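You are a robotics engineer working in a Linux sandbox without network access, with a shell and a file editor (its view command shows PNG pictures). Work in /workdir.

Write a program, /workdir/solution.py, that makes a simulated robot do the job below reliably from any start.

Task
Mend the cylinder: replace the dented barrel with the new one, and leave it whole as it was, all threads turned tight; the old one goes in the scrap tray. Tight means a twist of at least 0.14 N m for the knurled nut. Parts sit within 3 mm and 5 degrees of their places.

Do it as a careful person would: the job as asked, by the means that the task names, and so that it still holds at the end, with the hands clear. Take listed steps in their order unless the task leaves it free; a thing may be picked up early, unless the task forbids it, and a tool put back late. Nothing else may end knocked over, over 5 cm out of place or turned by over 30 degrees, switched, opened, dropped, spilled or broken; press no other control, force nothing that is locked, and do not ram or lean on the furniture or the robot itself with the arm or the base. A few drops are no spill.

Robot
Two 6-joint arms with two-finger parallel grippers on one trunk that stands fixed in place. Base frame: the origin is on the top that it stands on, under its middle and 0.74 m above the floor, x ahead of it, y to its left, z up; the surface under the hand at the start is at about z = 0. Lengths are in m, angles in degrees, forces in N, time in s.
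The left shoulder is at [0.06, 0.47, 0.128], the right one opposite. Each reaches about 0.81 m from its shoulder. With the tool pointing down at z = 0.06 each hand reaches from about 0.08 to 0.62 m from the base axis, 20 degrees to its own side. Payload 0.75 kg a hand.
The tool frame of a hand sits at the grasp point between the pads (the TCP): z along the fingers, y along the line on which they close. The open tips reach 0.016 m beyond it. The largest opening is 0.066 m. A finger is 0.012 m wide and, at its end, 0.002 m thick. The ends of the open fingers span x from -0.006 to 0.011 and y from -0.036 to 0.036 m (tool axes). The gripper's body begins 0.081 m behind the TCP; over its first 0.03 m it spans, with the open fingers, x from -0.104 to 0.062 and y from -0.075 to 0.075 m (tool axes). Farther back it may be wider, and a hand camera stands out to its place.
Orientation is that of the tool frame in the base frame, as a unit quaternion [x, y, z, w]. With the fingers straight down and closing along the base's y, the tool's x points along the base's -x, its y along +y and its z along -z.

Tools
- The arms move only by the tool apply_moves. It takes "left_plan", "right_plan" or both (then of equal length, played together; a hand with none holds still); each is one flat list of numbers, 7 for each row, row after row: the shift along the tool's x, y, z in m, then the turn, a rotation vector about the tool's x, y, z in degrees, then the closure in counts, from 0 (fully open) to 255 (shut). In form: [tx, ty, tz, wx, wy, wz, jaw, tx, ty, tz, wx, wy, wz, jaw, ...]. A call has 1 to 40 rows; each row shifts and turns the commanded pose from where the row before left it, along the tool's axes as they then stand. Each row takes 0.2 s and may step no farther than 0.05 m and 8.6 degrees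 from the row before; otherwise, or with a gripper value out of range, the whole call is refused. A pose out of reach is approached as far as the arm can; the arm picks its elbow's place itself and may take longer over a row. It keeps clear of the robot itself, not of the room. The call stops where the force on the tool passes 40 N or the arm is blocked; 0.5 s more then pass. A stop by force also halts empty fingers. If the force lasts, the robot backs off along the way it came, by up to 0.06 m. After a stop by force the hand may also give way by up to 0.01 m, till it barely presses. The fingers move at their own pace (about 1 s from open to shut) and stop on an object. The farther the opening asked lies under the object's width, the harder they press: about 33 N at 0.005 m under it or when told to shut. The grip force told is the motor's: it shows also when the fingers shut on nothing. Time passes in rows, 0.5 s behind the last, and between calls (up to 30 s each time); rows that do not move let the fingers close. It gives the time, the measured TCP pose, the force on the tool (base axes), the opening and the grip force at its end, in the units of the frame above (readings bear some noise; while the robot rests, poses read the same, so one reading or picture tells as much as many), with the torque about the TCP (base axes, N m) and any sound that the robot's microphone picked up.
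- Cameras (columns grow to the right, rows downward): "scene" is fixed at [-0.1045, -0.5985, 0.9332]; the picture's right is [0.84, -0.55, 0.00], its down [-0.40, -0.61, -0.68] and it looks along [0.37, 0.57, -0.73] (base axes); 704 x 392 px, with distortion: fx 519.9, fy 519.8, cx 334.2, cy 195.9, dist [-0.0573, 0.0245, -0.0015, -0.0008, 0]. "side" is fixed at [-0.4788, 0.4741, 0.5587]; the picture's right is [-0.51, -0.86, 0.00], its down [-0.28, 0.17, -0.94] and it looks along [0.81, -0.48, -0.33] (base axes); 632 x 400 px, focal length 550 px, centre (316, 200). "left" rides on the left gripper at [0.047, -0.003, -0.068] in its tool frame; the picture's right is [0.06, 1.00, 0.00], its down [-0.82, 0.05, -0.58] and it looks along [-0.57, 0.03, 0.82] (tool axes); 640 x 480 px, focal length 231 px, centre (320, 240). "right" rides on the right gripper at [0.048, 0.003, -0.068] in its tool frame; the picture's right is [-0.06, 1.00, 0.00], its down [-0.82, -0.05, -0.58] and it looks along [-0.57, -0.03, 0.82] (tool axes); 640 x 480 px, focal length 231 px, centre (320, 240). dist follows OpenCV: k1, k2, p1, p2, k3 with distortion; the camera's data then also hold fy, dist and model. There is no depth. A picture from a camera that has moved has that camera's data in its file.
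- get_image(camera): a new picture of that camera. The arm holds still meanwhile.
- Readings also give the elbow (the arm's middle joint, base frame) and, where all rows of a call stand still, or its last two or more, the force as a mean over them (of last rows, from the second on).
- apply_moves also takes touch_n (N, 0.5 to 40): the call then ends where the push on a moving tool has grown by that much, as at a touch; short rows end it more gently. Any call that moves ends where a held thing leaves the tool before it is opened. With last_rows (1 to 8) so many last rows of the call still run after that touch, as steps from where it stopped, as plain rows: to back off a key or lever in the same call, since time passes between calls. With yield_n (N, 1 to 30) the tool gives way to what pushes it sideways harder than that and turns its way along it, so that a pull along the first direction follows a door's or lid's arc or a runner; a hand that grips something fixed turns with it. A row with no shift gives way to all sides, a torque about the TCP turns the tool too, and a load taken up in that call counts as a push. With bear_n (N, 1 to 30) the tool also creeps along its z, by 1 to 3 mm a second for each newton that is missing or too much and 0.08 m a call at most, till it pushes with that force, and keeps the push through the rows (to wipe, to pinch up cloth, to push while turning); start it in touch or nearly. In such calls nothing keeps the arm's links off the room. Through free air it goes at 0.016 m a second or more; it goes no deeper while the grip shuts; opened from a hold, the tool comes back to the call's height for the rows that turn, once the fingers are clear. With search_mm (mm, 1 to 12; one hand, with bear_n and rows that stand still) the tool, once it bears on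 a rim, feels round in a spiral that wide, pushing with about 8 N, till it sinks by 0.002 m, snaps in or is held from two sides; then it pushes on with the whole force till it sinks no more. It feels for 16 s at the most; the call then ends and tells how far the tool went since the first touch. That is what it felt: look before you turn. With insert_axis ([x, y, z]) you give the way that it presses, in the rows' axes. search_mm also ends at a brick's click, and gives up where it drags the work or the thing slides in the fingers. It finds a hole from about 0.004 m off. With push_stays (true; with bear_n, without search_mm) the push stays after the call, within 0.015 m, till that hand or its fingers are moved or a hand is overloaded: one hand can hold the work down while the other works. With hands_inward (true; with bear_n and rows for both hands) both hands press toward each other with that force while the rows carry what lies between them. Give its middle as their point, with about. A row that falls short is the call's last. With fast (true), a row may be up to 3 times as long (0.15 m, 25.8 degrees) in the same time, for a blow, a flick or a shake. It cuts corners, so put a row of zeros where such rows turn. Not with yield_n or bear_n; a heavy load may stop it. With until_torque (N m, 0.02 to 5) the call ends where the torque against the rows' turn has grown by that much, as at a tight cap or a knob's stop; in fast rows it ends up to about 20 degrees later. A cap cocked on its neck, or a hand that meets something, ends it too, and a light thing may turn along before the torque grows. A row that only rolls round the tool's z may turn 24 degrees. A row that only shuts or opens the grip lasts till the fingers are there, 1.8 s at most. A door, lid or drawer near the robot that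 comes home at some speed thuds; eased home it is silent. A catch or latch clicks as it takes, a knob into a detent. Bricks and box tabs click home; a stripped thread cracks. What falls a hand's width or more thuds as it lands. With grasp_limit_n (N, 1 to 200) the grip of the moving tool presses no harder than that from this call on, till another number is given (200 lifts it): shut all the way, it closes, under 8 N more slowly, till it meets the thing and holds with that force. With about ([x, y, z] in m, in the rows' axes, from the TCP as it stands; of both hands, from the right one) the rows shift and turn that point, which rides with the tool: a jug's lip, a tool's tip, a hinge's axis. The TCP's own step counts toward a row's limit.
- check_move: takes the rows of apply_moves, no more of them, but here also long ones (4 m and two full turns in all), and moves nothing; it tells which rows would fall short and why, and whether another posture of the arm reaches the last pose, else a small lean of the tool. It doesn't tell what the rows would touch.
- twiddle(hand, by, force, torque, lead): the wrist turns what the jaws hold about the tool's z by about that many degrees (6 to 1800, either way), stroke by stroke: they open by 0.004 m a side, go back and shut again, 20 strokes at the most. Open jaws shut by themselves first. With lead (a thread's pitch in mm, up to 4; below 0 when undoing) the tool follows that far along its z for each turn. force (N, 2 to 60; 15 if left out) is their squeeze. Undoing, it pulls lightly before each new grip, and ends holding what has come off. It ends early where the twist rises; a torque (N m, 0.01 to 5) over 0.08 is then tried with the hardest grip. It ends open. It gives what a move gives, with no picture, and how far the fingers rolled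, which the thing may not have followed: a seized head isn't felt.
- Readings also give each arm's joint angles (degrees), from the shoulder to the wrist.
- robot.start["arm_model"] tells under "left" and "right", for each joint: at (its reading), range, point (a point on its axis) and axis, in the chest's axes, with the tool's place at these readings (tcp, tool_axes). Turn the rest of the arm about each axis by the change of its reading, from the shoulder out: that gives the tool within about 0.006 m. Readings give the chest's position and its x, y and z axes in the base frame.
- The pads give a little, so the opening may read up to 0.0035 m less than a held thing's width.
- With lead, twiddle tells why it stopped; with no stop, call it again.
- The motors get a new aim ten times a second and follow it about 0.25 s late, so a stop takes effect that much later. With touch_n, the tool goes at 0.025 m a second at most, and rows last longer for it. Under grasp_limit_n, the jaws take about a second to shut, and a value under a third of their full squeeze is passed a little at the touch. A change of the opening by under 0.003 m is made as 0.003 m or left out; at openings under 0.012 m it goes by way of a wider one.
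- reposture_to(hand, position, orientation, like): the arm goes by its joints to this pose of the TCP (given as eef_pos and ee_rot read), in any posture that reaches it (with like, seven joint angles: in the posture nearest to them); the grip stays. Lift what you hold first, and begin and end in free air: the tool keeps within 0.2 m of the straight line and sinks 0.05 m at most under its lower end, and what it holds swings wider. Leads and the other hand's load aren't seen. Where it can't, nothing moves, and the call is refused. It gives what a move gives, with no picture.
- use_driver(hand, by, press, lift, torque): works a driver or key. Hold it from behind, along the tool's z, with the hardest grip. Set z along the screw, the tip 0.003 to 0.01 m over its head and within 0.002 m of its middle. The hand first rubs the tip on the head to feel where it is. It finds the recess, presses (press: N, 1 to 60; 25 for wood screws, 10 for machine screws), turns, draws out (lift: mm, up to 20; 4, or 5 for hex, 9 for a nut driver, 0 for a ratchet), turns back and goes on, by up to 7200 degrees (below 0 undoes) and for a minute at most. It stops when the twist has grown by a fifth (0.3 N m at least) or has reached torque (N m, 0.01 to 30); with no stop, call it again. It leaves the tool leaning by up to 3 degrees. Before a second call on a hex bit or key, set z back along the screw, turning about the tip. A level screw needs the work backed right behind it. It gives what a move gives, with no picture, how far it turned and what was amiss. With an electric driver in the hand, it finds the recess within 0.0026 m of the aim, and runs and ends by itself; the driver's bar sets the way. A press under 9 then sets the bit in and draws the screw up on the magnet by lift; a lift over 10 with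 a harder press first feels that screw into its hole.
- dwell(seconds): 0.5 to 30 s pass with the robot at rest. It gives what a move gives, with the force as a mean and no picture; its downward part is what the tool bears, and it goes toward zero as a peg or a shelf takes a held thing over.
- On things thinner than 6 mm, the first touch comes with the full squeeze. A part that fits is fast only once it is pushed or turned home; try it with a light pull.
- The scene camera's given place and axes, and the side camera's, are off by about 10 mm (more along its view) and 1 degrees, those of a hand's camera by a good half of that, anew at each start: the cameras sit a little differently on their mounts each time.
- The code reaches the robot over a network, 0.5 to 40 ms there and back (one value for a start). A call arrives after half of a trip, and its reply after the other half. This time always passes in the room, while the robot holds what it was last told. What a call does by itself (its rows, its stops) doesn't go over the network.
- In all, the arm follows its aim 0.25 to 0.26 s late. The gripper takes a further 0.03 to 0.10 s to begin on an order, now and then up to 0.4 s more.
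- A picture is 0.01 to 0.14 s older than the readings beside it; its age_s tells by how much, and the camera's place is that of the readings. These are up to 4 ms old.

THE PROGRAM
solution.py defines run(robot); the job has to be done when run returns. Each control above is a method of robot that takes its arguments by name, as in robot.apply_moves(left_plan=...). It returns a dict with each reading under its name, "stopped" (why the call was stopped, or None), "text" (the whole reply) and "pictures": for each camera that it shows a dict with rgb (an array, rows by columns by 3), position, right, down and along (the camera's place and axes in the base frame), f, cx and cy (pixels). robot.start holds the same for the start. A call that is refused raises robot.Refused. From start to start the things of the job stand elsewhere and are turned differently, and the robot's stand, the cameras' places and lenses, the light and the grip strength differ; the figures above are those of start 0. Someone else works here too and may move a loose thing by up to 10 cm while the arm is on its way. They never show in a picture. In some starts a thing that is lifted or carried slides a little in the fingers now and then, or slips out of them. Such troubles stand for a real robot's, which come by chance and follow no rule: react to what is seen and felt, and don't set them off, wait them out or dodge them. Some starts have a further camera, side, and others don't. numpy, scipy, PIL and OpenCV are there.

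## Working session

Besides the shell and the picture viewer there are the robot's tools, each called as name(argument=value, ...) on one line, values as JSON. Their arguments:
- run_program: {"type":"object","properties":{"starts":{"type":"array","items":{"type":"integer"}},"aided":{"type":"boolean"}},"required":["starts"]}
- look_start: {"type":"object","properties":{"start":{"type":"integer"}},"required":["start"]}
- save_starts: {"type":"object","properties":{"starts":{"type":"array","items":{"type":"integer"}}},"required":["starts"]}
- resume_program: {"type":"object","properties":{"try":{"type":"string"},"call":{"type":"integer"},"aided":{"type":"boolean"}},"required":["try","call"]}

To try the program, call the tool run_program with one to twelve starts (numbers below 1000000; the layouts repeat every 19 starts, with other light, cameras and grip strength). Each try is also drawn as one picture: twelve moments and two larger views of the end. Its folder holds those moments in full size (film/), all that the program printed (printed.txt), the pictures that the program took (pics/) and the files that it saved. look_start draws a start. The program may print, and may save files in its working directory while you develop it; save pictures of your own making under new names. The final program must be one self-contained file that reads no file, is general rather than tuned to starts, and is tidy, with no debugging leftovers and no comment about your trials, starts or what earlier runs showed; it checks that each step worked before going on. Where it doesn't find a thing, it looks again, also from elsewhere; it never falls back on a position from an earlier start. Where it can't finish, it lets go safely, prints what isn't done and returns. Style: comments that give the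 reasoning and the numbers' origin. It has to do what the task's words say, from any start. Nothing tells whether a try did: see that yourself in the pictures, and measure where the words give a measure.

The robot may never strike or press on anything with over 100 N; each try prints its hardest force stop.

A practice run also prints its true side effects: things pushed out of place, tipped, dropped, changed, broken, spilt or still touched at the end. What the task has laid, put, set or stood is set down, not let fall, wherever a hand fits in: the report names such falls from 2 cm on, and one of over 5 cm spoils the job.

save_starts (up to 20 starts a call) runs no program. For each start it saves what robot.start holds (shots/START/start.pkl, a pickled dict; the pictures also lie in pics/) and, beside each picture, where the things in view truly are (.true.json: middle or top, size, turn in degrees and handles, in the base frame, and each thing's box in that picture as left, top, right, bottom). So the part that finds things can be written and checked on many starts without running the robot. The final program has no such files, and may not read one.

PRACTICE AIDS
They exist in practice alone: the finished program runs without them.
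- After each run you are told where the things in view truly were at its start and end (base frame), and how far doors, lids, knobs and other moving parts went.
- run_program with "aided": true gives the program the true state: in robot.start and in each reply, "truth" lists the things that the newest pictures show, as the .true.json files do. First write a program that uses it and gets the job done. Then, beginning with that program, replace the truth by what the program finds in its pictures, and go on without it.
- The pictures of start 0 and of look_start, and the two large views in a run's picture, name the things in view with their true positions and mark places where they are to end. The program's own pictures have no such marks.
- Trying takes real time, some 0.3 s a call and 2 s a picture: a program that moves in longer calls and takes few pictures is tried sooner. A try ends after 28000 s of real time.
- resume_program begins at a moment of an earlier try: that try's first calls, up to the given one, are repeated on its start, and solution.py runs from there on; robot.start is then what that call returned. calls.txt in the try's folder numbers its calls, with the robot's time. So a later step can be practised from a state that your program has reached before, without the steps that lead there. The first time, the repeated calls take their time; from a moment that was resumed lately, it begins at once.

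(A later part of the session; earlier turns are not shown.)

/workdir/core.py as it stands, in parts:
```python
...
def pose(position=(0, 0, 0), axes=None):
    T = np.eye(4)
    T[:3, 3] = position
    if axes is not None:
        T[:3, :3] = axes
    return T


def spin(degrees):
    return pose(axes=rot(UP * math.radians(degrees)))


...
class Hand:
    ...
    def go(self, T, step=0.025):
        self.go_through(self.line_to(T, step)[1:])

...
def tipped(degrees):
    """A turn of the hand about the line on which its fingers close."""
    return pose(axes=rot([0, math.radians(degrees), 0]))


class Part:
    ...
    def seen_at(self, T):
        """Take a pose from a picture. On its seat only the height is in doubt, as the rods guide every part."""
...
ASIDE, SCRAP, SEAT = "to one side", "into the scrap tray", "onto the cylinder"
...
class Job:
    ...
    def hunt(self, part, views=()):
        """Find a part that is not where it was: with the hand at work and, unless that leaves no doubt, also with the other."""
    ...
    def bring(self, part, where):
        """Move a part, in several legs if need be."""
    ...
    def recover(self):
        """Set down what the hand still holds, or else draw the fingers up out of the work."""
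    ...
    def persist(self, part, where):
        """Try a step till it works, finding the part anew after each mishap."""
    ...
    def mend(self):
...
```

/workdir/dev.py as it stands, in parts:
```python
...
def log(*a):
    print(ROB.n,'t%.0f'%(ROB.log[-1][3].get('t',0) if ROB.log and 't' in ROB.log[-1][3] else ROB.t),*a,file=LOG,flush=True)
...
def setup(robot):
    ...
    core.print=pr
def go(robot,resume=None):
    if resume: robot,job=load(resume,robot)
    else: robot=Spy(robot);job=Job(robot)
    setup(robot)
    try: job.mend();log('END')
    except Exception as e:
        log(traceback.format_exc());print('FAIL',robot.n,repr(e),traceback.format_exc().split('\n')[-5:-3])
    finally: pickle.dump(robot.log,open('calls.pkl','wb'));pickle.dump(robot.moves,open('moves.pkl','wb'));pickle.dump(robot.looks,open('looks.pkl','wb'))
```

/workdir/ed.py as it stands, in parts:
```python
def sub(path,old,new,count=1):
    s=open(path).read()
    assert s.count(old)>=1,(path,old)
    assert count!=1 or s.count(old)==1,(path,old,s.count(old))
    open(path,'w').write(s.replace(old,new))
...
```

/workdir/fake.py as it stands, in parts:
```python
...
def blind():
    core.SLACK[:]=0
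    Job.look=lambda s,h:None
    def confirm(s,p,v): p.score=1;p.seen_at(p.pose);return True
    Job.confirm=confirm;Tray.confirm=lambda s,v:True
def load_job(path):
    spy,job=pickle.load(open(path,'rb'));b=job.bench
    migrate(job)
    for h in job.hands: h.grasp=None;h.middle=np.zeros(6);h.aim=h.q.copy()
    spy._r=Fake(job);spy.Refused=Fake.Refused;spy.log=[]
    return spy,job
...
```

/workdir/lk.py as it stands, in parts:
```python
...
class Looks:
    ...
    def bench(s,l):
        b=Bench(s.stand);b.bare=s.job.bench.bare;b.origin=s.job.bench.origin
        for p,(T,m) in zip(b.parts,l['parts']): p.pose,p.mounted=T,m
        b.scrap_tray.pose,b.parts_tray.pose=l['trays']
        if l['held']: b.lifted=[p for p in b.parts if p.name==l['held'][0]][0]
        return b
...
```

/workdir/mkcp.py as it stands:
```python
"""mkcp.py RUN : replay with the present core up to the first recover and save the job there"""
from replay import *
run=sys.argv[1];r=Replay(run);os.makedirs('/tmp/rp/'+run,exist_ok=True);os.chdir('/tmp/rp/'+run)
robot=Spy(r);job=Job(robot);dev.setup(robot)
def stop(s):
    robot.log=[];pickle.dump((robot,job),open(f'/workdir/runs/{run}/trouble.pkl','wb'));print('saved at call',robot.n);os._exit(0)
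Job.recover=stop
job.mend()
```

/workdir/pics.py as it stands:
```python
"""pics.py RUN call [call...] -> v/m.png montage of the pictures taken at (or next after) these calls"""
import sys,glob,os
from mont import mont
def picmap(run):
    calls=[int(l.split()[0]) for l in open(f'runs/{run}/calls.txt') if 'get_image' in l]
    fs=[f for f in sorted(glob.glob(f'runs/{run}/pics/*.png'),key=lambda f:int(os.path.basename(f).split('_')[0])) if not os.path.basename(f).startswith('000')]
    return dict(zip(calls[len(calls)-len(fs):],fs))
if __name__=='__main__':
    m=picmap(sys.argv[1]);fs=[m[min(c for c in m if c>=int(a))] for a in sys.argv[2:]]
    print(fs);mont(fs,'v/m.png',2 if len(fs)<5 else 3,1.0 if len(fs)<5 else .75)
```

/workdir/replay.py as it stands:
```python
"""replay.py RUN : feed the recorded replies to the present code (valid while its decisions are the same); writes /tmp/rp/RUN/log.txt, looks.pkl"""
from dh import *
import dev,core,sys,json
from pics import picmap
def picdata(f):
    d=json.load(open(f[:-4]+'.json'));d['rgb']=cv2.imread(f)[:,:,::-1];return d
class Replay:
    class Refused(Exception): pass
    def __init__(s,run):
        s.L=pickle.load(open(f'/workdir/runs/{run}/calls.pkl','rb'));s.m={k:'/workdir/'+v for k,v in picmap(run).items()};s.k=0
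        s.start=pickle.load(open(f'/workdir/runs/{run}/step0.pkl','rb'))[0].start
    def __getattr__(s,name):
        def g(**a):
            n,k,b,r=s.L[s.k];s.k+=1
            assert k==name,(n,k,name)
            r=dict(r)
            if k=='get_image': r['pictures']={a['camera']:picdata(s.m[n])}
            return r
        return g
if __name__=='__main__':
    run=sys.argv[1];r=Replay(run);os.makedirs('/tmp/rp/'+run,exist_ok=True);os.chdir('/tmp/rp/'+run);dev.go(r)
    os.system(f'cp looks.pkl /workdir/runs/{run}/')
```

```bash
cd /workdir && cat > t14.py <<'E'
from fake import *
blind();os.makedirs('/tmp/fk',exist_ok=True)
spy,job=load_job('runs/026_start19/trouble.pkl');os.chdir('/tmp/fk');dev.setup(spy)
b=job.bench;job.recover();p=b.new
p.seen_at(pose((0.308,0.155,0.0261))@spin(171)@tipped(90))
t=time.time();job.bring(p,SEAT);print(time.time()-t)
E
python3 t14.py; grep -v "felt\|dip" /tmp/fk/log.txt
```

```text
328 t0  RECOVER 0.0Traceback (most recent call last):
  File "/workdir/t14.py", line 4, in <module>
    b=job.bench;job.recover();p=b.new
                ~~~~~~~~~~~^^
  File "/workdir/dev.py", line 14, in g
    r=f(s,*a,**k)
  File "/workdir/core.py", line 1755, in recover
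    if hand.part and hand.grips:
                     ^^^^^^^^^^
  File "/workdir/core.py", line 767, in grips
    return self.jaw == SHUT and max(self.grasp.width - 4 * MM, 0.5 * MM) < self.gap < self.grasp.width + 2.5 * MM
                                    ^^^^^^^^^^^^^^^^
AttributeError: 'NoneType' object has no attribute 'width'
```

```bash
cd /workdir && sed -i 's/for h in job.hands: h.grasp=None;h.middle/for h in job.hands: h.middle/' fake.py && python3 t14.py; grep -v "felt\|dip" /tmp/fk/log.txt
```

```text
7.645310878753662
328 t0  RECOVER 0.0
330 t2  TAKE new barrel left turn 180 tilt 120  (0.308 0.155 0.0261 axis 171 TIP 90)
333 t6    confirm new barrel True 1.00 [0.0 0.0 0.0|0.0 0.0 0.0] False (0.308 0.155 0.0261 axis 171 TIP 90)
334 t8    confirm new barrel True 1.00 [0.0 0.0 0.0|0.0 0.0 0.0] False (0.308 0.155 0.0261 axis 171 TIP 90)
343 t19  taken 0.0512 33
343 t19  PUT new barrel onto the cylinder via
352 t34    confirm new barrel True 1.00 [0.0 0.0 0.0|0.0 0.0 0.0] False (0.275 0.495 0.0245 axis 90 TIP 89)
352 t34  TAKE new barrel left turn 180 tilt 45  (0.275 0.495 0.0245 axis 90 TIP 89)
355 t41    confirm new barrel True 1.00 [0.0 0.0 0.0|0.0 0.0 0.0] False (0.275 0.495 0.0245 axis 90 TIP 89)
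356 t42    confirm new barrel True 1.00 [0.0 0.0 0.0|0.0 0.0 0.0] False (0.275 0.495 0.0245 axis 90 TIP 89)
366 t54  taken 0.0512 33
366 t54  PUT new barrel onto the cylinder via
377 t73    confirm new barrel True 1.00 [0.0 0.0 0.0|0.0 0.0 0.0] False (0.275 0.530 -0.0015 -106)
377 t73  TAKE new barrel left turn 126 tilt 0  (0.275 0.530 -0.0015 -106)
380 t77    confirm new barrel True 1.00 [0.0 0.0 0.0|0.0 0.0 0.0] False (0.275 0.530 -0.0015 -106)
381 t79    confirm new barrel True 1.00 [0.0 0.0 0.0|0.0 0.0 0.0] False (0.275 0.530 -0.0015 -106)
389 t88  taken 0.0512 33
389 t88  PUT new barrel onto the cylinder 
394 t99   threaded True 3 [0.8 0.3 95.3|-0.5 1.0 -0.0]
401 t107   threaded True 7 [-0.4 -0.2 30.3|-0.5 1.0 -0.0]
410 t118    confirm new barrel True 1.00 [0.0 0.0 0.0|0.0 0.0 0.0] True rise 0.0
```

```bash
cd /workdir && python3 - <<'E'
from ed import *
sub('dev.py',"def go(robot,resume=None):","def go(robot,resume=None,do=Job.mend):")
sub('dev.py',"try: job.mend();log('END')","try: do(job);log('END')")
E
cat > solution.py <<'E'
import sys; sys.path.insert(0,'/workdir')
import dev
from core import *
def do(job):
    job.recover();job.hunt(job.bench.new);job.persist(job.bench.new,SEAT)
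def run(robot):
    dev.go(robot,'/workdir/runs/026_start19/trouble.pkl',do)
E
```

```text
(no output)
```

resume_program(try="026_start19", call=328, aided=true)

```text
start 19: the program ran to its end; ended at 795 s after 125 calls; force stops 0; side effects: none; picture: runs/027_start19/film.png
truly, at the start (base frame, m): new barrel middle [0.325, 0.144, 0.035], turned -49.0 degrees; end cover middle [0.235, 0.075, 0.149], turned -90.0 degrees; knurled nut middle [0.212, 0.098, 0.17], turned -90.0 degrees; knurled nut middle [0.258, 0.098, 0.17], turned -90.0 degrees; knurled nut middle [0.212, 0.052, 0.17], turned -90.0 degrees; knurled nut middle [0.258, 0.052, 0.17], turned -90.0 degrees; dented barrel middle [0.235, 0.075, 0.105], turned -90.0 degrees; scrap tray top [0.319, -0.163, 0.004], turned -79.0 degrees; leaflet middle [0.512, 0.198, 0.133], turned -83.0 degrees; blue parts tray middle [0.255, 0.395, 0.008], turned -90.0 degrees; scrap tray middle [0.319, -0.163, 0.018], turned -79.0 degrees
truly, at the end (base frame, m): new barrel middle [0.235, 0.075, 0.105], turned -45.0 degrees; end cover middle [0.242, 0.243, 0.014], turned -91.0 degrees; knurled nut middle [0.232, 0.366, 0.014], turned 133.0 degrees; knurled nut middle [0.288, 0.428, 0.014], turned 142.0 degrees; knurled nut middle [0.286, 0.366, 0.014], turned 141.0 degrees; knurled nut middle [0.162, 0.249, 0.01], turned 89.0 degrees; dented barrel middle [0.315, -0.162, 0.039], turned -175.0 degrees; scrap tray top [0.319, -0.163, 0.004], turned -79.0 degrees; scrap tray middle [0.319, -0.163, 0.018], turned -79.0 degrees; leaflet middle [0.512, 0.198, 0.133], turned -83.0 degrees; blue parts tray middle [0.261, 0.399, 0.008], turned -90.0 degrees
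```

```bash
cd /workdir && cp -r src src_027 && wc -l src/*.py && ls runs | tail -30
```

```text
   83 src/p0_head.py
  265 src/p1_edges.py
   49 src/p2_shapes.py
  391 src/p3_hand.py
  129 src/p4_bench.py
  263 src/p5_things.py
  208 src/p6_plan.py
  405 src/p7_job.py
 1793 total
022_start1
022_start2
023_start0
023_start1
023_start4
024_start13
024_start14
024_start18
024_start3
024_start6
024_start7
025_start13
025_start14
025_start18
025_start3
025_start6
025_start7
026_start19
026_start21
026_start24
026_start27
026_start28
026_start29
026_start30
026_start31
026_start34
026_start35
026_start39
026_start42
027_start19
```

```bash
cd /workdir && cat runs/027_start19/log.txt | cut -c1-220 | head -120
```

```text
328 t0  RECOVER 0.0
330 t614  SURVEY
333 t618    locate left True 0.88 [0.4 0.2 0.2|0.1 -0.1 -0.0]
335 t625    locate left True 0.81 [0.0 -0.4 0.4|0.2 -0.1 0.0]
337 t632    locate left True 0.85 [0.2 0.2 -0.2|0.0 0.0 -0.1]
339 t635    locate left True 0.76 [0.3 -0.1 -0.5|-0.0 0.0 -0.1]
341 t638    locate left True 0.83 [0.1 -0.1 0.5|0.1 0.0 0.0]
341 t638  surveyed ['(0.327 -0.173 0.0000 -77)', '(0.260 0.387 0.0000 -88)'] (0.241 0.064 0.0000 1) (0.004 -0.016 0.0000 0)
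341 t638   search new barrel  0.76 (0.307 0.156 0.0229 axis 172 TIP 89)
345 t655    locate left True 0.84 [0.2 -0.1 0.1|-0.1 -0.1 -0.1]
345 t655   search new barrel near 0.81 (0.306 0.156 0.0268 axis 172 TIP 90)
345 t655 STEP 6 new barrel onto the cylinder
345 t655  TAKE new barrel left turn 180 tilt 120  (0.306 0.156 0.0268 axis 172 TIP 90)
348 t662    locate left True 0.82 [0.1 0.2 -0.2|0.0 -0.1 -0.1]
348 t662    confirm new barrel True 0.79 [0.0 0.1 0.2|-0.1 0.1 -0.0] False (0.306 0.156 0.0268 axis 172 TIP 90)
350 t664    locate left True 0.72 [0.0 -0.2 0.1|0.0 -0.1 0.1]
350 t664    confirm new barrel True 0.82 [-0.5 -0.0 -0.0|0.2 0.0 0.0] False (0.306 0.156 0.0273 axis 172 TIP 90)
357 t672   felt 0.0 7 off [ 0.3 -0.1 -1.1]
361 t676    hold 0.79 [-1.0 0.1 -0.4|0.0 -0.2 -0.1] 0.0517
361 t676    locate left True 0.82 [0.5 0.2 -0.5|-0.1 -0.1 -0.2]
361 t676  taken 0.0517 33.0
361 t676  PUT new barrel onto the cylinder via
363 t681    hold 0.84 [-0.2 -0.1 -0.1|-0.1 -0.0 0.2] 0.0517
365 t685    hold 0.76 [0.0 0.0 -0.0|-0.0 -0.3 0.0] 0.0517
371 t691   felt 0.3 6 off [0.2 1.  0.3]
374 t694    confirm new barrel True 0.73 [-2.1 1.3 0.0|0.4 0.1 -0.0] False (0.269 0.490 0.0269 axis 89 TIP 89)
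374 t694  TAKE new barrel left turn 0 tilt 45  (0.269 0.490 0.0269 axis 89 TIP 89)
378 t706    confirm new barrel True 0.83 [-1.0 -1.1 0.5|-0.8 -0.1 0.0] False (0.270 0.491 0.0280 axis 90 TIP 89)
380 t707    confirm new barrel True 0.86 [0.1 0.0 0.1|0.0 -0.1 -0.0] False (0.270 0.491 0.0279 axis 90 TIP 89)
390 t718   felt 0.0 9 off [ 0.5  0.7 -0.5]
394 t723    hold 0.91 [-0.8 0.0 0.7|0.1 0.0 -0.1] 0.0506
394 t723  taken 0.0506 33.1
394 t723  PUT new barrel onto the cylinder via
397 t730    hold 0.83 [0.0 0.0 0.1|-0.1 -0.3 0.1] 0.0506
399 t733    hold 0.81 [4.7 -0.0 3.8|-0.1 -4.1 0.0] 0.0506
408 t741   felt 2.7 5 off [-0.3 -0.6  2.7]
411 t745    locate left True 0.77 [-0.6 -1.3 0.4|0.0 -0.2 0.3]
411 t745    confirm new barrel True 0.82 [0.5 -1.3 -0.0|0.0 0.0 -0.0] False (0.269 0.523 0.0013 -74)
411 t745  TAKE new barrel left turn 90 tilt 0  (0.269 0.523 0.0013 -74)
415 t752    confirm new barrel True 0.84 [0.3 -0.5 -0.9|-0.0 -0.0 0.0] False (0.269 0.522 0.0003 -74)
417 t754    confirm new barrel True 0.79 [-0.2 0.2 0.7|0.0 -0.0 0.0] False (0.269 0.522 0.0011 -74)
424 t762   felt 0.0 6 off [-0.6  0.1 -0.4]
427 t766    hold 0.86 [-0.8 -0.0 -0.9|-0.1 0.1 0.0] 0.0506
427 t766  taken 0.0506 32.9
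427 t766  PUT new barrel onto the cylinder 
430 t773    hold 0.82 [0.1 0.0 -0.2|0.1 0.1 -0.0] 0.0506
430 t773    locate left True 0.84 [-0.0 0.1 0.3|0.1 -0.0 -0.0]
431 t774   felt 0.0 1 off [-0.5 -0.3 -3.3]
432 t774    hold 0.80 [-0.0 0.0 0.0|-0.1 -0.1 0.0] 0.0506
432 t774    locate left True 0.81 [0.1 -0.0 0.1|0.0 0.0 0.1]
434 t775    hold 0.82 [0.0 -0.0 -0.0|-0.0 0.1 0.0] 0.0506
434 t775    locate left True 0.83 [0.1 -0.1 0.2|-0.0 0.0 -0.0]
435 t776    dip 7.3 from 172.8 [-0.4 -0.2 -8.6]
435 t776   threaded True 5 [-0.2 -1.1 94.2|-0.3 0.8 0.0]
441 t784   felt 0.0 6 off [ 0.6 -0.6 -0.9]
442 t784    hold 0.83 [0.2 -0.0 -0.2|0.0 0.5 0.0] 0.0506
442 t784    locate left True 0.83 [-0.1 -0.2 0.1|0.0 -0.0 0.0]
443 t785    dip 7.8 from 108.3 [ 0.3 -0.2 -6.6]
443 t785   threaded True 8 [0.2 0.5 31.6|-0.4 1.1 -0.3]
450 t792   felt 1.6 7 off [0.3 0.1 1.6]
453 t795    locate left True 0.85 [0.2 -0.2 0.0|-0.0 -0.0 -0.0]
453 t795    confirm new barrel True 0.92 [0.0 0.0 -0.6|0.0 0.0 0.0] True rise 0.1
453 t795 END
```

```bash
cd /workdir && cat src/p0_head.py src/p1_edges.py src/p2_shapes.py
```

```text
import math

import cv2
import numpy as np
from scipy import linalg, ndimage
from scipy.spatial.transform import Rotation

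MM = 0.001
UP = np.array([0.0, 0.0, 1.0])


# ---------------------------------------------------------------- poses

def rot(vec):
    return cv2.Rodrigues(np.asarray(vec, float))[0]


def rotvec(matrix):
    return Rotation.from_matrix(matrix).as_rotvec()


def pose(position=(0, 0, 0), axes=None):
    T = np.eye(4)
    T[:3, 3] = position
    if axes is not None:
        T[:3, :3] = axes
    return T


def spin(degrees):
    return pose(axes=rot(UP * math.radians(degrees)))


def shift(x=0.0, y=0.0, z=0.0):
    return pose((x, y, z))


def inv(T):
    return pose(-T[:3, :3].T @ T[:3, 3], T[:3, :3].T)


def move(T, points):
    return np.asarray(points, float) @ T[:3, :3].T + T[:3, 3]


def twist(d):
    """Six numbers (shift, rotation vector) as a pose."""
    return pose(d[:3], rot(d[3:]))


def untwist(T):
    return np.r_[T[:3, 3], rotvec(T[:3, :3])]


def wrap(degrees, period=360.0):
    return (degrees + period / 2) % period - period / 2


def heading(T):
    return math.degrees(math.atan2(T[1, 0], T[0, 0]))


def lean(T):
    """Degrees between a pose's z axis and the vertical, either way up."""
    return math.degrees(math.acos(min(1.0, abs(T[2, 2]))))


def tip_of(T):
    """0 for a thing that stands upright, 90 for one on its side, 180 for one on its head."""
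    return 0 if T[2, 2] > 0.95 else 180 if T[2, 2] < -0.95 else 90


def about(point, motions):
    """Turns about a point instead of the origin."""
    return pose(point) @ motions @ pose(-point)


def norm(v):
    return float(np.linalg.norm(v))


def first(pair):
    return pair[0]
# ---------------------------------------------------------------- pictures and edge models

class Picture:
    """One camera frame as an ideal pinhole picture; `given` is the camera pose that came with it."""

    def __init__(self, data):
        self.f, self.centre = float(data["f"]), np.array([data["cx"], data["cy"]], float)
        rgb = np.ascontiguousarray(data["rgb"], dtype=np.uint8)
        if data.get("dist") is not None:
            ideal = np.array([[self.f, 0, data["cx"]], [0, self.f, data["cy"]], [0, 0, 1.0]])
            lens = ideal.copy()
            lens[1, 1] = data.get("fy", self.f)
            rgb = cv2.undistort(rgb, lens, np.array(data["dist"], float), None, ideal)
        self.rgb = rgb
        self.height, self.width = rgb.shape[:2]
        # One exposure for all pictures, so that one contrast threshold serves in any light.
        self.image = rgb.astype(np.float32) * np.float32(150.0 / max(np.percentile(rgb[::4, ::4].mean(2), 75), 30))
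        axes = np.array([data["right"], data["down"], data["along"]], float).T
        self.given = pose(data["position"], Rotation.from_matrix(axes).as_matrix())
        self.free = np.ones(rgb.shape[:2], bool)
        self.edge_maps = {}

    def sharpen(self, amount):
        self.image = np.maximum(self.image + amount * (self.image - cv2.GaussianBlur(self.image, (0, 0), 1.2)), 0)

    def project(self, points):
        return points[..., :2] / np.maximum(points[..., 2:], 1e-4) * self.f + self.centre

    def rays(self, pixels):
        xy = (np.asarray(pixels, float) - self.centre) / self.f
        return np.concatenate([xy, np.ones(xy.shape[:-1] + (1,))], -1)

    def on_level(self, camera, pixels, z):
        """Where the rays through these pixels meet the height z."""
        way = self.rays(pixels) @ camera[:3, :3].T
        return camera[:3, 3] + way * (z - camera[2, 3]) / np.minimum(way[..., 2:], -1e-3)

    def shows(self, pixels, margin=3):
        x, y = pixels[..., 0], pixels[..., 1]
        inside = (x > margin) & (y > margin) & (x < self.width - 1 - margin) & (y < self.height - 1 - margin)
        return inside & self.free[np.clip(y, 0, self.height - 1).astype(int), np.clip(x, 0, self.width - 1).astype(int)]

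    def colours(self, pixels):
        flat = np.asarray(pixels, np.float32).reshape(-1, 2)
        count = len(flat)
        flat = np.resize(flat, (count // 1024 + 1, 1024, 2))
        found = cv2.remap(self.image, flat, None, cv2.INTER_LINEAR, borderMode=cv2.BORDER_REPLICATE)
        return found.reshape(-1, 3)[:count].reshape(np.shape(pixels)[:-1] + (3,))

    def contrast(self, pixels, normals, reach):
        """Colour change per pixel along each normal, in half-pixel steps, averaged along the edge."""
        steps = np.arange(-reach - 1, reach + 1.01, 0.5)
        along = np.stack([-normals[:, 1], normals[:, 0]], 1)
        line = pixels[:, None] + steps[None, :, None] * normals[:, None]
        profile = sum(self.colours(line + side * along[:, None]) for side in (-1.0, 0.0, 1.0)) / 3
        return steps[1:-1], np.linalg.norm(profile[:, 2:] - profile[:, :-2], axis=2) / math.sqrt(3)

    def edges_near(self, pixels, normals, reach):
        """Offsets along each normal of the contrast peaks, and how sure each is (0 where there is none)."""
        steps, g = self.contrast(pixels, normals, reach)
        before, at, after = g[:, :-2], g[:, 1:-1], g[:, 2:]
        peak = (at >= before) & (at > after) & (at > 0.35 * ndimage.maximum_filter1d(g, 9, axis=1)[:, 1:-1])
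        offsets = steps[1:-1] + 0.25 * (before - after) / np.minimum(before - 2 * at + after, -1e-6) * peak
        return offsets, peak * at ** 2 / (at ** 2 + 10.0 ** 2) * (at > 4)

    def edge_map(self, slack):
        """For each pixel and each of 8 directions: how well an edge of that direction shows within `slack` pixels."""
        if not self.edge_maps:
            smooth = cv2.GaussianBlur(self.image, (0, 0), 0.7)
            gx, gy = cv2.Scharr(smooth, -1, 1, 0) / 32, cv2.Scharr(smooth, -1, 0, 1) / 32
            xx, yy, xy = (gx * gx).mean(2), (gy * gy).mean(2), (gx * gy).mean(2)
            angle, strength = np.arctan2(2 * xy, xx - yy), (xx + yy) / (xx + yy + 6.0 ** 2)
            self.edge_maps[0] = [strength * np.maximum(np.cos(angle - k * math.pi / 4), 0) ** 2 for k in range(8)]
        if slack not in self.edge_maps:
            spread = [cv2.dilate(m, np.ones((2 * slack - 1,) * 2, np.uint8)) for m in self.edge_maps[0]]
            self.edge_maps[slack] = np.array([cv2.blur(m, (3, 3)) for m in spread])
        return self.edge_maps[slack]


class Shape:
    """A rigid thing as the edges that show in a picture and the solids that hide other edges (mm in, m out)."""

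    def __init__(self):
        self.points, self.ways = np.zeros((0, 3)), np.zeros((0, 3))
        self.sides, self.boxes, self.drums = [], [], []

    def _add(self, points, ways):
        self.points, self.ways = np.r_[self.points, points * MM], np.r_[self.ways, ways]
        return self

    def line(self, a, b, count):
        a, b = np.array(a, float), np.array(b, float)
        return self._add(a + np.outer((np.arange(count) + 1) / (count + 1), b - a), np.tile((b - a) / norm(b - a), (count, 1)))

    def outline(self, hx, hy, z, count):
        corners = [(hx, hy, z), (-hx, hy, z), (-hx, -hy, z), (hx, -hy, z)]
        for k in range(4):
            self.line(corners[k - 1], corners[k], count)
        return self

    def circle(self, x, y, z, r, count):
        t = (np.arange(count) + 0.5) * 2 * math.pi / count
        return self._add(np.c_[x + r * np.cos(t), y + r * np.sin(t), np.full(count, z)], np.c_[-np.sin(t), np.cos(t), 0 * t])

    def box(self, hx, hy, z0, z1):
        self.boxes.append((np.array([-hx, -hy, z0]) * MM, np.array([hx, hy, z1]) * MM))
        return self

    def drum(self, x, y, r, z0, z1, count=0, hollow=False):
        """An upright cylinder or open tube, with `count` points on each of its two outlines."""
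        self.drums.append((*np.array([x, y, r, z0, z1]) * MM, hollow))
        if count:
            self.sides.append((np.array([x, y]) * MM, r * MM, (z0 + (z1 - z0) * (np.arange(count) + 1) / (count + 1)) * MM))
        return self

    def edges(self, eye):
        points, ways = [self.points], [self.ways]
        for middle, r, heights in self.sides:
            towards = eye[:2] - middle
            grazing = math.acos(min(1.0, r / max(norm(towards), 1e-6)))
            for angle in math.atan2(towards[1], towards[0]) + np.array([-grazing, grazing]):
                points.append(np.c_[np.tile(middle + r * np.array([math.cos(angle), math.sin(angle)]), (len(heights), 1)), heights])
                ways.append(np.tile(UP, (len(heights), 1)))
        return np.concatenate(points), np.concatenate(ways)

    def hides(self, eye, points):
        """Which sight lines pass through a solid; solids are shrunk a little so that their own edges show."""
        way = points - eye
        way = np.where(np.abs(way) < 1e-9, 1e-9, way)
        hidden = np.zeros(len(points), bool)
        skin = 0.15 * MM
        for low, high in self.boxes:
            a, b = (low + skin - eye) / way, (high - skin - eye) / way
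            hidden |= np.maximum(np.minimum(a, b).max(1), 0) < np.minimum(np.maximum(a, b).min(1), 1)
        flat = (way[:, :2] ** 2).sum(1)
        for x, y, r, z0, z1, hollow in self.drums:
            off = eye[:2] - (x, y)
            middle = -(way[:, :2] @ off) / flat
            half = np.sqrt(np.maximum(middle ** 2 - (off @ off - (r - skin) ** 2) / flat, 0))
            a, b = (z0 + skin - eye[2]) / way[:, 2], (z1 - skin - eye[2]) / way[:, 2]
            enter, leave = np.maximum(np.minimum(a, b), 0), np.minimum(np.maximum(a, b), 1)
            crosses = np.maximum(middle - half, enter) < np.minimum(middle + half, leave)
            hidden |= crosses & ~(hollow & (middle - half < enter) & (middle + half > leave))
        return hidden


def moved(M, things):
    return [(shape, M @ T) for shape, T in things]


def visible_edges(pic, camera, things, hiding=()):
    """Edge points and directions of (shape, pose) pairs that the camera can see, in the frame of the poses."""
    points, ways = [], []
    for shape, T in things:
        p, w = shape.edges(move(inv(T), camera[:3, 3]))
        points.append(move(T, p))
        ways.append(w @ T[:3, :3].T)
    points, ways = np.concatenate(points), np.concatenate(ways)
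    local = move(inv(camera), points)
    seen = (local[:, 2] > 0.01) & pic.shows(pic.project(local))
    for shape, T in list(things) + list(hiding):
        back = inv(T)
        seen &= ~shape.hides(move(back, camera[:3, 3]), move(back, points))
    return points[seen], ways[seen]


def in_picture(pic, camera, points, ways):
    """Pixels and edge normals."""
    local = move(inv(camera), points)
    pixels = pic.project(local)
    along = pic.project(local + 1e-4 * ways @ camera[:3, :3]) - pixels
    along /= np.maximum(np.linalg.norm(along, axis=1, keepdims=True), 1e-9)
    return pixels, np.c_[along[:, 1], -along[:, 0]]


def edge_terms(pic, camera, points, ways, blur):
    """For a least-squares fit: each point's miss in pixels, its weight, and the miss's slope by the point's place.

    Every contrast peak near a point votes, the nearer the more; a point with no peak within `blur` drops out.
    """
    pixels, normals = in_picture(pic, camera, points, ways)
    offsets, sure = pic.edges_near(pixels, normals, math.ceil(2.5 * blur + 0.5))
    votes = sure * np.exp(-0.5 * (offsets / blur) ** 2)
    total = votes.sum(1)
    miss = (votes * offsets).sum(1) / np.maximum(total, 1e-9)
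    local = move(inv(camera), points)
    slope = np.c_[normals, -(normals * local[:, :2]).sum(1) / local[:, 2]] * pic.f / local[:, 2:]
    return miss, total / (total + 0.25), slope @ camera[:3, :3].T


def support(pic, camera, things, hiding=()):
    """The share of the visible edge points that have an edge within a pixel, and their number."""
    points, ways = visible_edges(pic, camera, things, hiding)
    if not len(points):
        return 0.0, 0
    offsets, sure = pic.edges_near(*in_picture(pic, camera, points, ways), 2)
    return float(np.minimum(1.5 * (sure * np.exp(-0.5 * (offsets / 0.7) ** 2)).max(1), 1).mean()), len(points)


def fit_pose(edges_at, pic, camera, pivot, spread, blurs):
    """Slide a set of edges onto the picture. Returns the motion that does it and that motion's covariance.

    `edges_at(motion)` gives the visible edges after a motion; `spread` is the prior (6 x 6) on the motion,
    as a shift and turn in the axes of the pose `pivot`.
    """
    prior, d = np.linalg.inv(spread), np.zeros(6)
    info, axes = prior, pivot[:3, :3]
    for blur in blurs:
        points, ways = edges_at(pivot @ twist(d) @ inv(pivot))
        if len(points) < 6:
            break
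        miss, weight, slope = edge_terms(pic, camera, points, ways, blur)
        J = np.c_[slope @ axes, np.cross(points - move(pivot, d[:3]), slope) @ axes]
        # Neighbouring points err together, so each counts as if it were good to a pixel or so.
        weight = weight / max(0.8, blur) ** 2
        info = prior + J.T @ (J * weight[:, None])
        step = np.linalg.solve(info, J.T @ (weight * miss) - prior @ d)
        d = np.r_[d[:3] + step[:3], rotvec(rot(step[3:]) @ rot(d[3:]))]
    return pivot @ twist(d) @ inv(pivot), np.linalg.inv(info)


def spread_of(mm, degrees):
    return np.diag(np.r_[np.broadcast_to(mm, 3) * MM, np.radians(np.broadcast_to(degrees, 3))] ** 2)


def best_shift(pic, camera, points, ways, reach):
    """The whole-picture shift in pixels that puts most edge points on edges, as a turn of the things about the camera."""
    pixels, normals = in_picture(pic, camera, points, ways)
    steps, g = pic.contrast(pixels, normals, math.ceil(1.5 * reach))
    g = ndimage.maximum_filter1d(g ** 2 / (g ** 2 + 15.0 ** 2), 3, axis=1)
    grid = np.stack(np.meshgrid(*[np.arange(-reach, reach + 0.1, 1.0)] * 2), -1).reshape(-1, 2)
    index = np.rint((grid @ normals.T - steps[0]) * 2).astype(int)
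    best = grid[g[np.arange(len(points)), index].mean(1).argmax()]
    a, b = pic.rays([pixels.mean(0), pixels.mean(0) + best])
    return camera @ pose(axes=rot(np.cross(a, b) / norm(a) / norm(b))) @ inv(camera)


def scan(pic, camera, points, ways, poses, slack):
    """A quick score for each of many poses of a set of edge points; points out of sight count as half-hearted."""
    maps, scores = pic.edge_map(slack), []
    for chunk in np.array_split(inv(camera) @ poses, len(poses) * len(points) // 200000 + 1):
        turn = chunk[:, :3, :3].transpose(0, 2, 1)
        local, along = points @ turn + chunk[:, None, :3, 3], ways @ turn
        pixels = pic.project(local)
        dx, dy = np.moveaxis(along[..., :2] * local[..., 2:] - local[..., :2] * along[..., 2:], -1, 0)
        direction = np.rint(np.arctan2(-dx, dy) * 8 / math.pi).astype(int) % 8
        x, y = np.moveaxis(np.rint(np.clip(pixels, 0, (pic.width - 1, pic.height - 1))).astype(int), -1, 0)
        scores.append(np.where(pic.shows(pixels), maps[direction, y, x], 0.25).mean(1))
    return np.concatenate(scores)


def grid_of(*axes):
    """Poses for all combinations of shifts (three axes, m) and turns (three more, degrees)."""
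    d = np.stack(np.meshgrid(*axes), -1).reshape(-1, 6).astype(float)
    poses = np.tile(np.eye(4), (len(d), 1, 1))
    poses[:, :3, 3], poses[:, :3, :3] = d[:, :3], Rotation.from_rotvec(np.radians(d[:, 3:])).as_matrix()
    return poses


def fit_thing(pic, camera, shape, T, spread, hiding=(), pivot=None):
    """How well the picture supports a thing near T, and its pose. `spread` is about `pivot`, or the thing's own origin."""
    M, _ = fit_pose(lambda M: visible_edges(pic, camera, [(shape, M @ T)], hiding), pic, camera, T if pivot is None else pivot,
                    spread, [3, 2, 2, 1.5, 1, 1, 0.8])
    score, count = support(pic, camera, [(shape, M @ T)], hiding)
    return score * min(1.0, count / 30), M @ T
# ---------------------------------------------------------------- the cylinder's parts
# Sizes in mm, measured in close-up pictures. Each part has its origin in the middle of its seating face.

CORNERS = [(-23, -23), (23, 23), (-23, 23), (23, -23)]   # tie rods, in crosswise order
BARREL_SEAT, PISTON_TOP, COVER_SEAT, NUT_SEAT, ROD_TOP = 70, 105, 140, 160, 170
THREAD = 6                                              # a nut is free this far above its seat; the pitch is 1 mm
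TRAY_HALF = np.array([85, 75]) * MM


def stand_shape():
    s = Shape().outline(49.8, 74.8, 7, 22).outline(50, 75, 0.5, 22).box(50, 75, 0, 7.5)
    s.outline(39.7, 43, 45.4, 12).box(40, 43, 8, 45.6).outline(30, 30, 46, 10).box(30, 30, 46, BARREL_SEAT)
    for x, y in CORNERS:
        s.circle(math.copysign(34, x), math.copysign(61, y), 12.7, 6.5, 12)
        s.drum(x, y, 2.9, BARREL_SEAT, 156, 10).drum(x, y, 3.05, 156, 168.7, 4).circle(x, y, ROD_TOP + 0.2, 2, 8)
    return s.circle(0, 0, PISTON_TOP, 20.25, 30).drum(0, 0, 23.1, BARREL_SEAT, 101, 4)


def cover_shape():
    s = Shape().outline(29.9, 29.9, 0, 14).outline(29.9, 29.9, 20, 14).box(30, 30, 0, 20)
    for x, y in CORNERS:
        s.circle(x, y, 20, 3.9, 12).circle(x, y, 0, 3.9, 12)
    return s.circle(0, 0, 22, 7.9, 20).circle(0, 0, 22, 4.4, 14).circle(0, 0, -5, 23.3, 30)


def barrel_shape():
    return (Shape().circle(0, 0, 70, 26.1, 48).circle(0, 0, 70, 23.7, 48).circle(0, 0, 0, 26.1, 30).circle(0, 0, 0, 23.7, 30)
            .drum(0, 0, 26.2, 0, 70, 10, hollow=True))


STAND, COVER, NEW_BARREL = stand_shape(), cover_shape(), barrel_shape()
OLD_BARREL = barrel_shape().circle(0, 0, 10.8, 26.6, 30).circle(0, 0, 28.4, 26.6, 30)   # with its red band
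NUT = (Shape().circle(0, 0, 20, 10.83, 28).circle(0, 0, 20, 3.15, 12).circle(0, 0, 8, 10.83, 24)
       .circle(0, 0, 0, 6.45, 16).circle(0, 0, 0, 3.15, 12).drum(0, 0, 10.83, 8, 20, 3).drum(0, 0, 6.45, 0, 8, 2))
NUT_HEAD = Shape().circle(0, 0, 16, 7, 16).points


def finger_shape(gap):
    """The fingers' three straight outline edges in the tool frame."""
    s = Shape()
    for side in (-1, 1):
        for a, b, count in (((8.36, 2.21, 15), (14.35, 15.35, -15), 24), ((8, 0.13, 16.2), (-0.3, 0, 15.8), 8),
                            ((-1.65, 0, 15), (-24.66, 6.39, -48), 36)):
            s.line(*[(x, side * (y + gap / 2 / MM), z) for x, y, z in (a, b)], count)
    return s


FINGER_OUTLINE = np.array([(8.4, 0, 16), (8.4, 2.2, 16), (15, 16, -17), (27.5, 25, -45), (27.5, 48, -45), (0, 48, -62),
                           (-27, 7, -56), (-1.6, 0, 16)]) * MM
```

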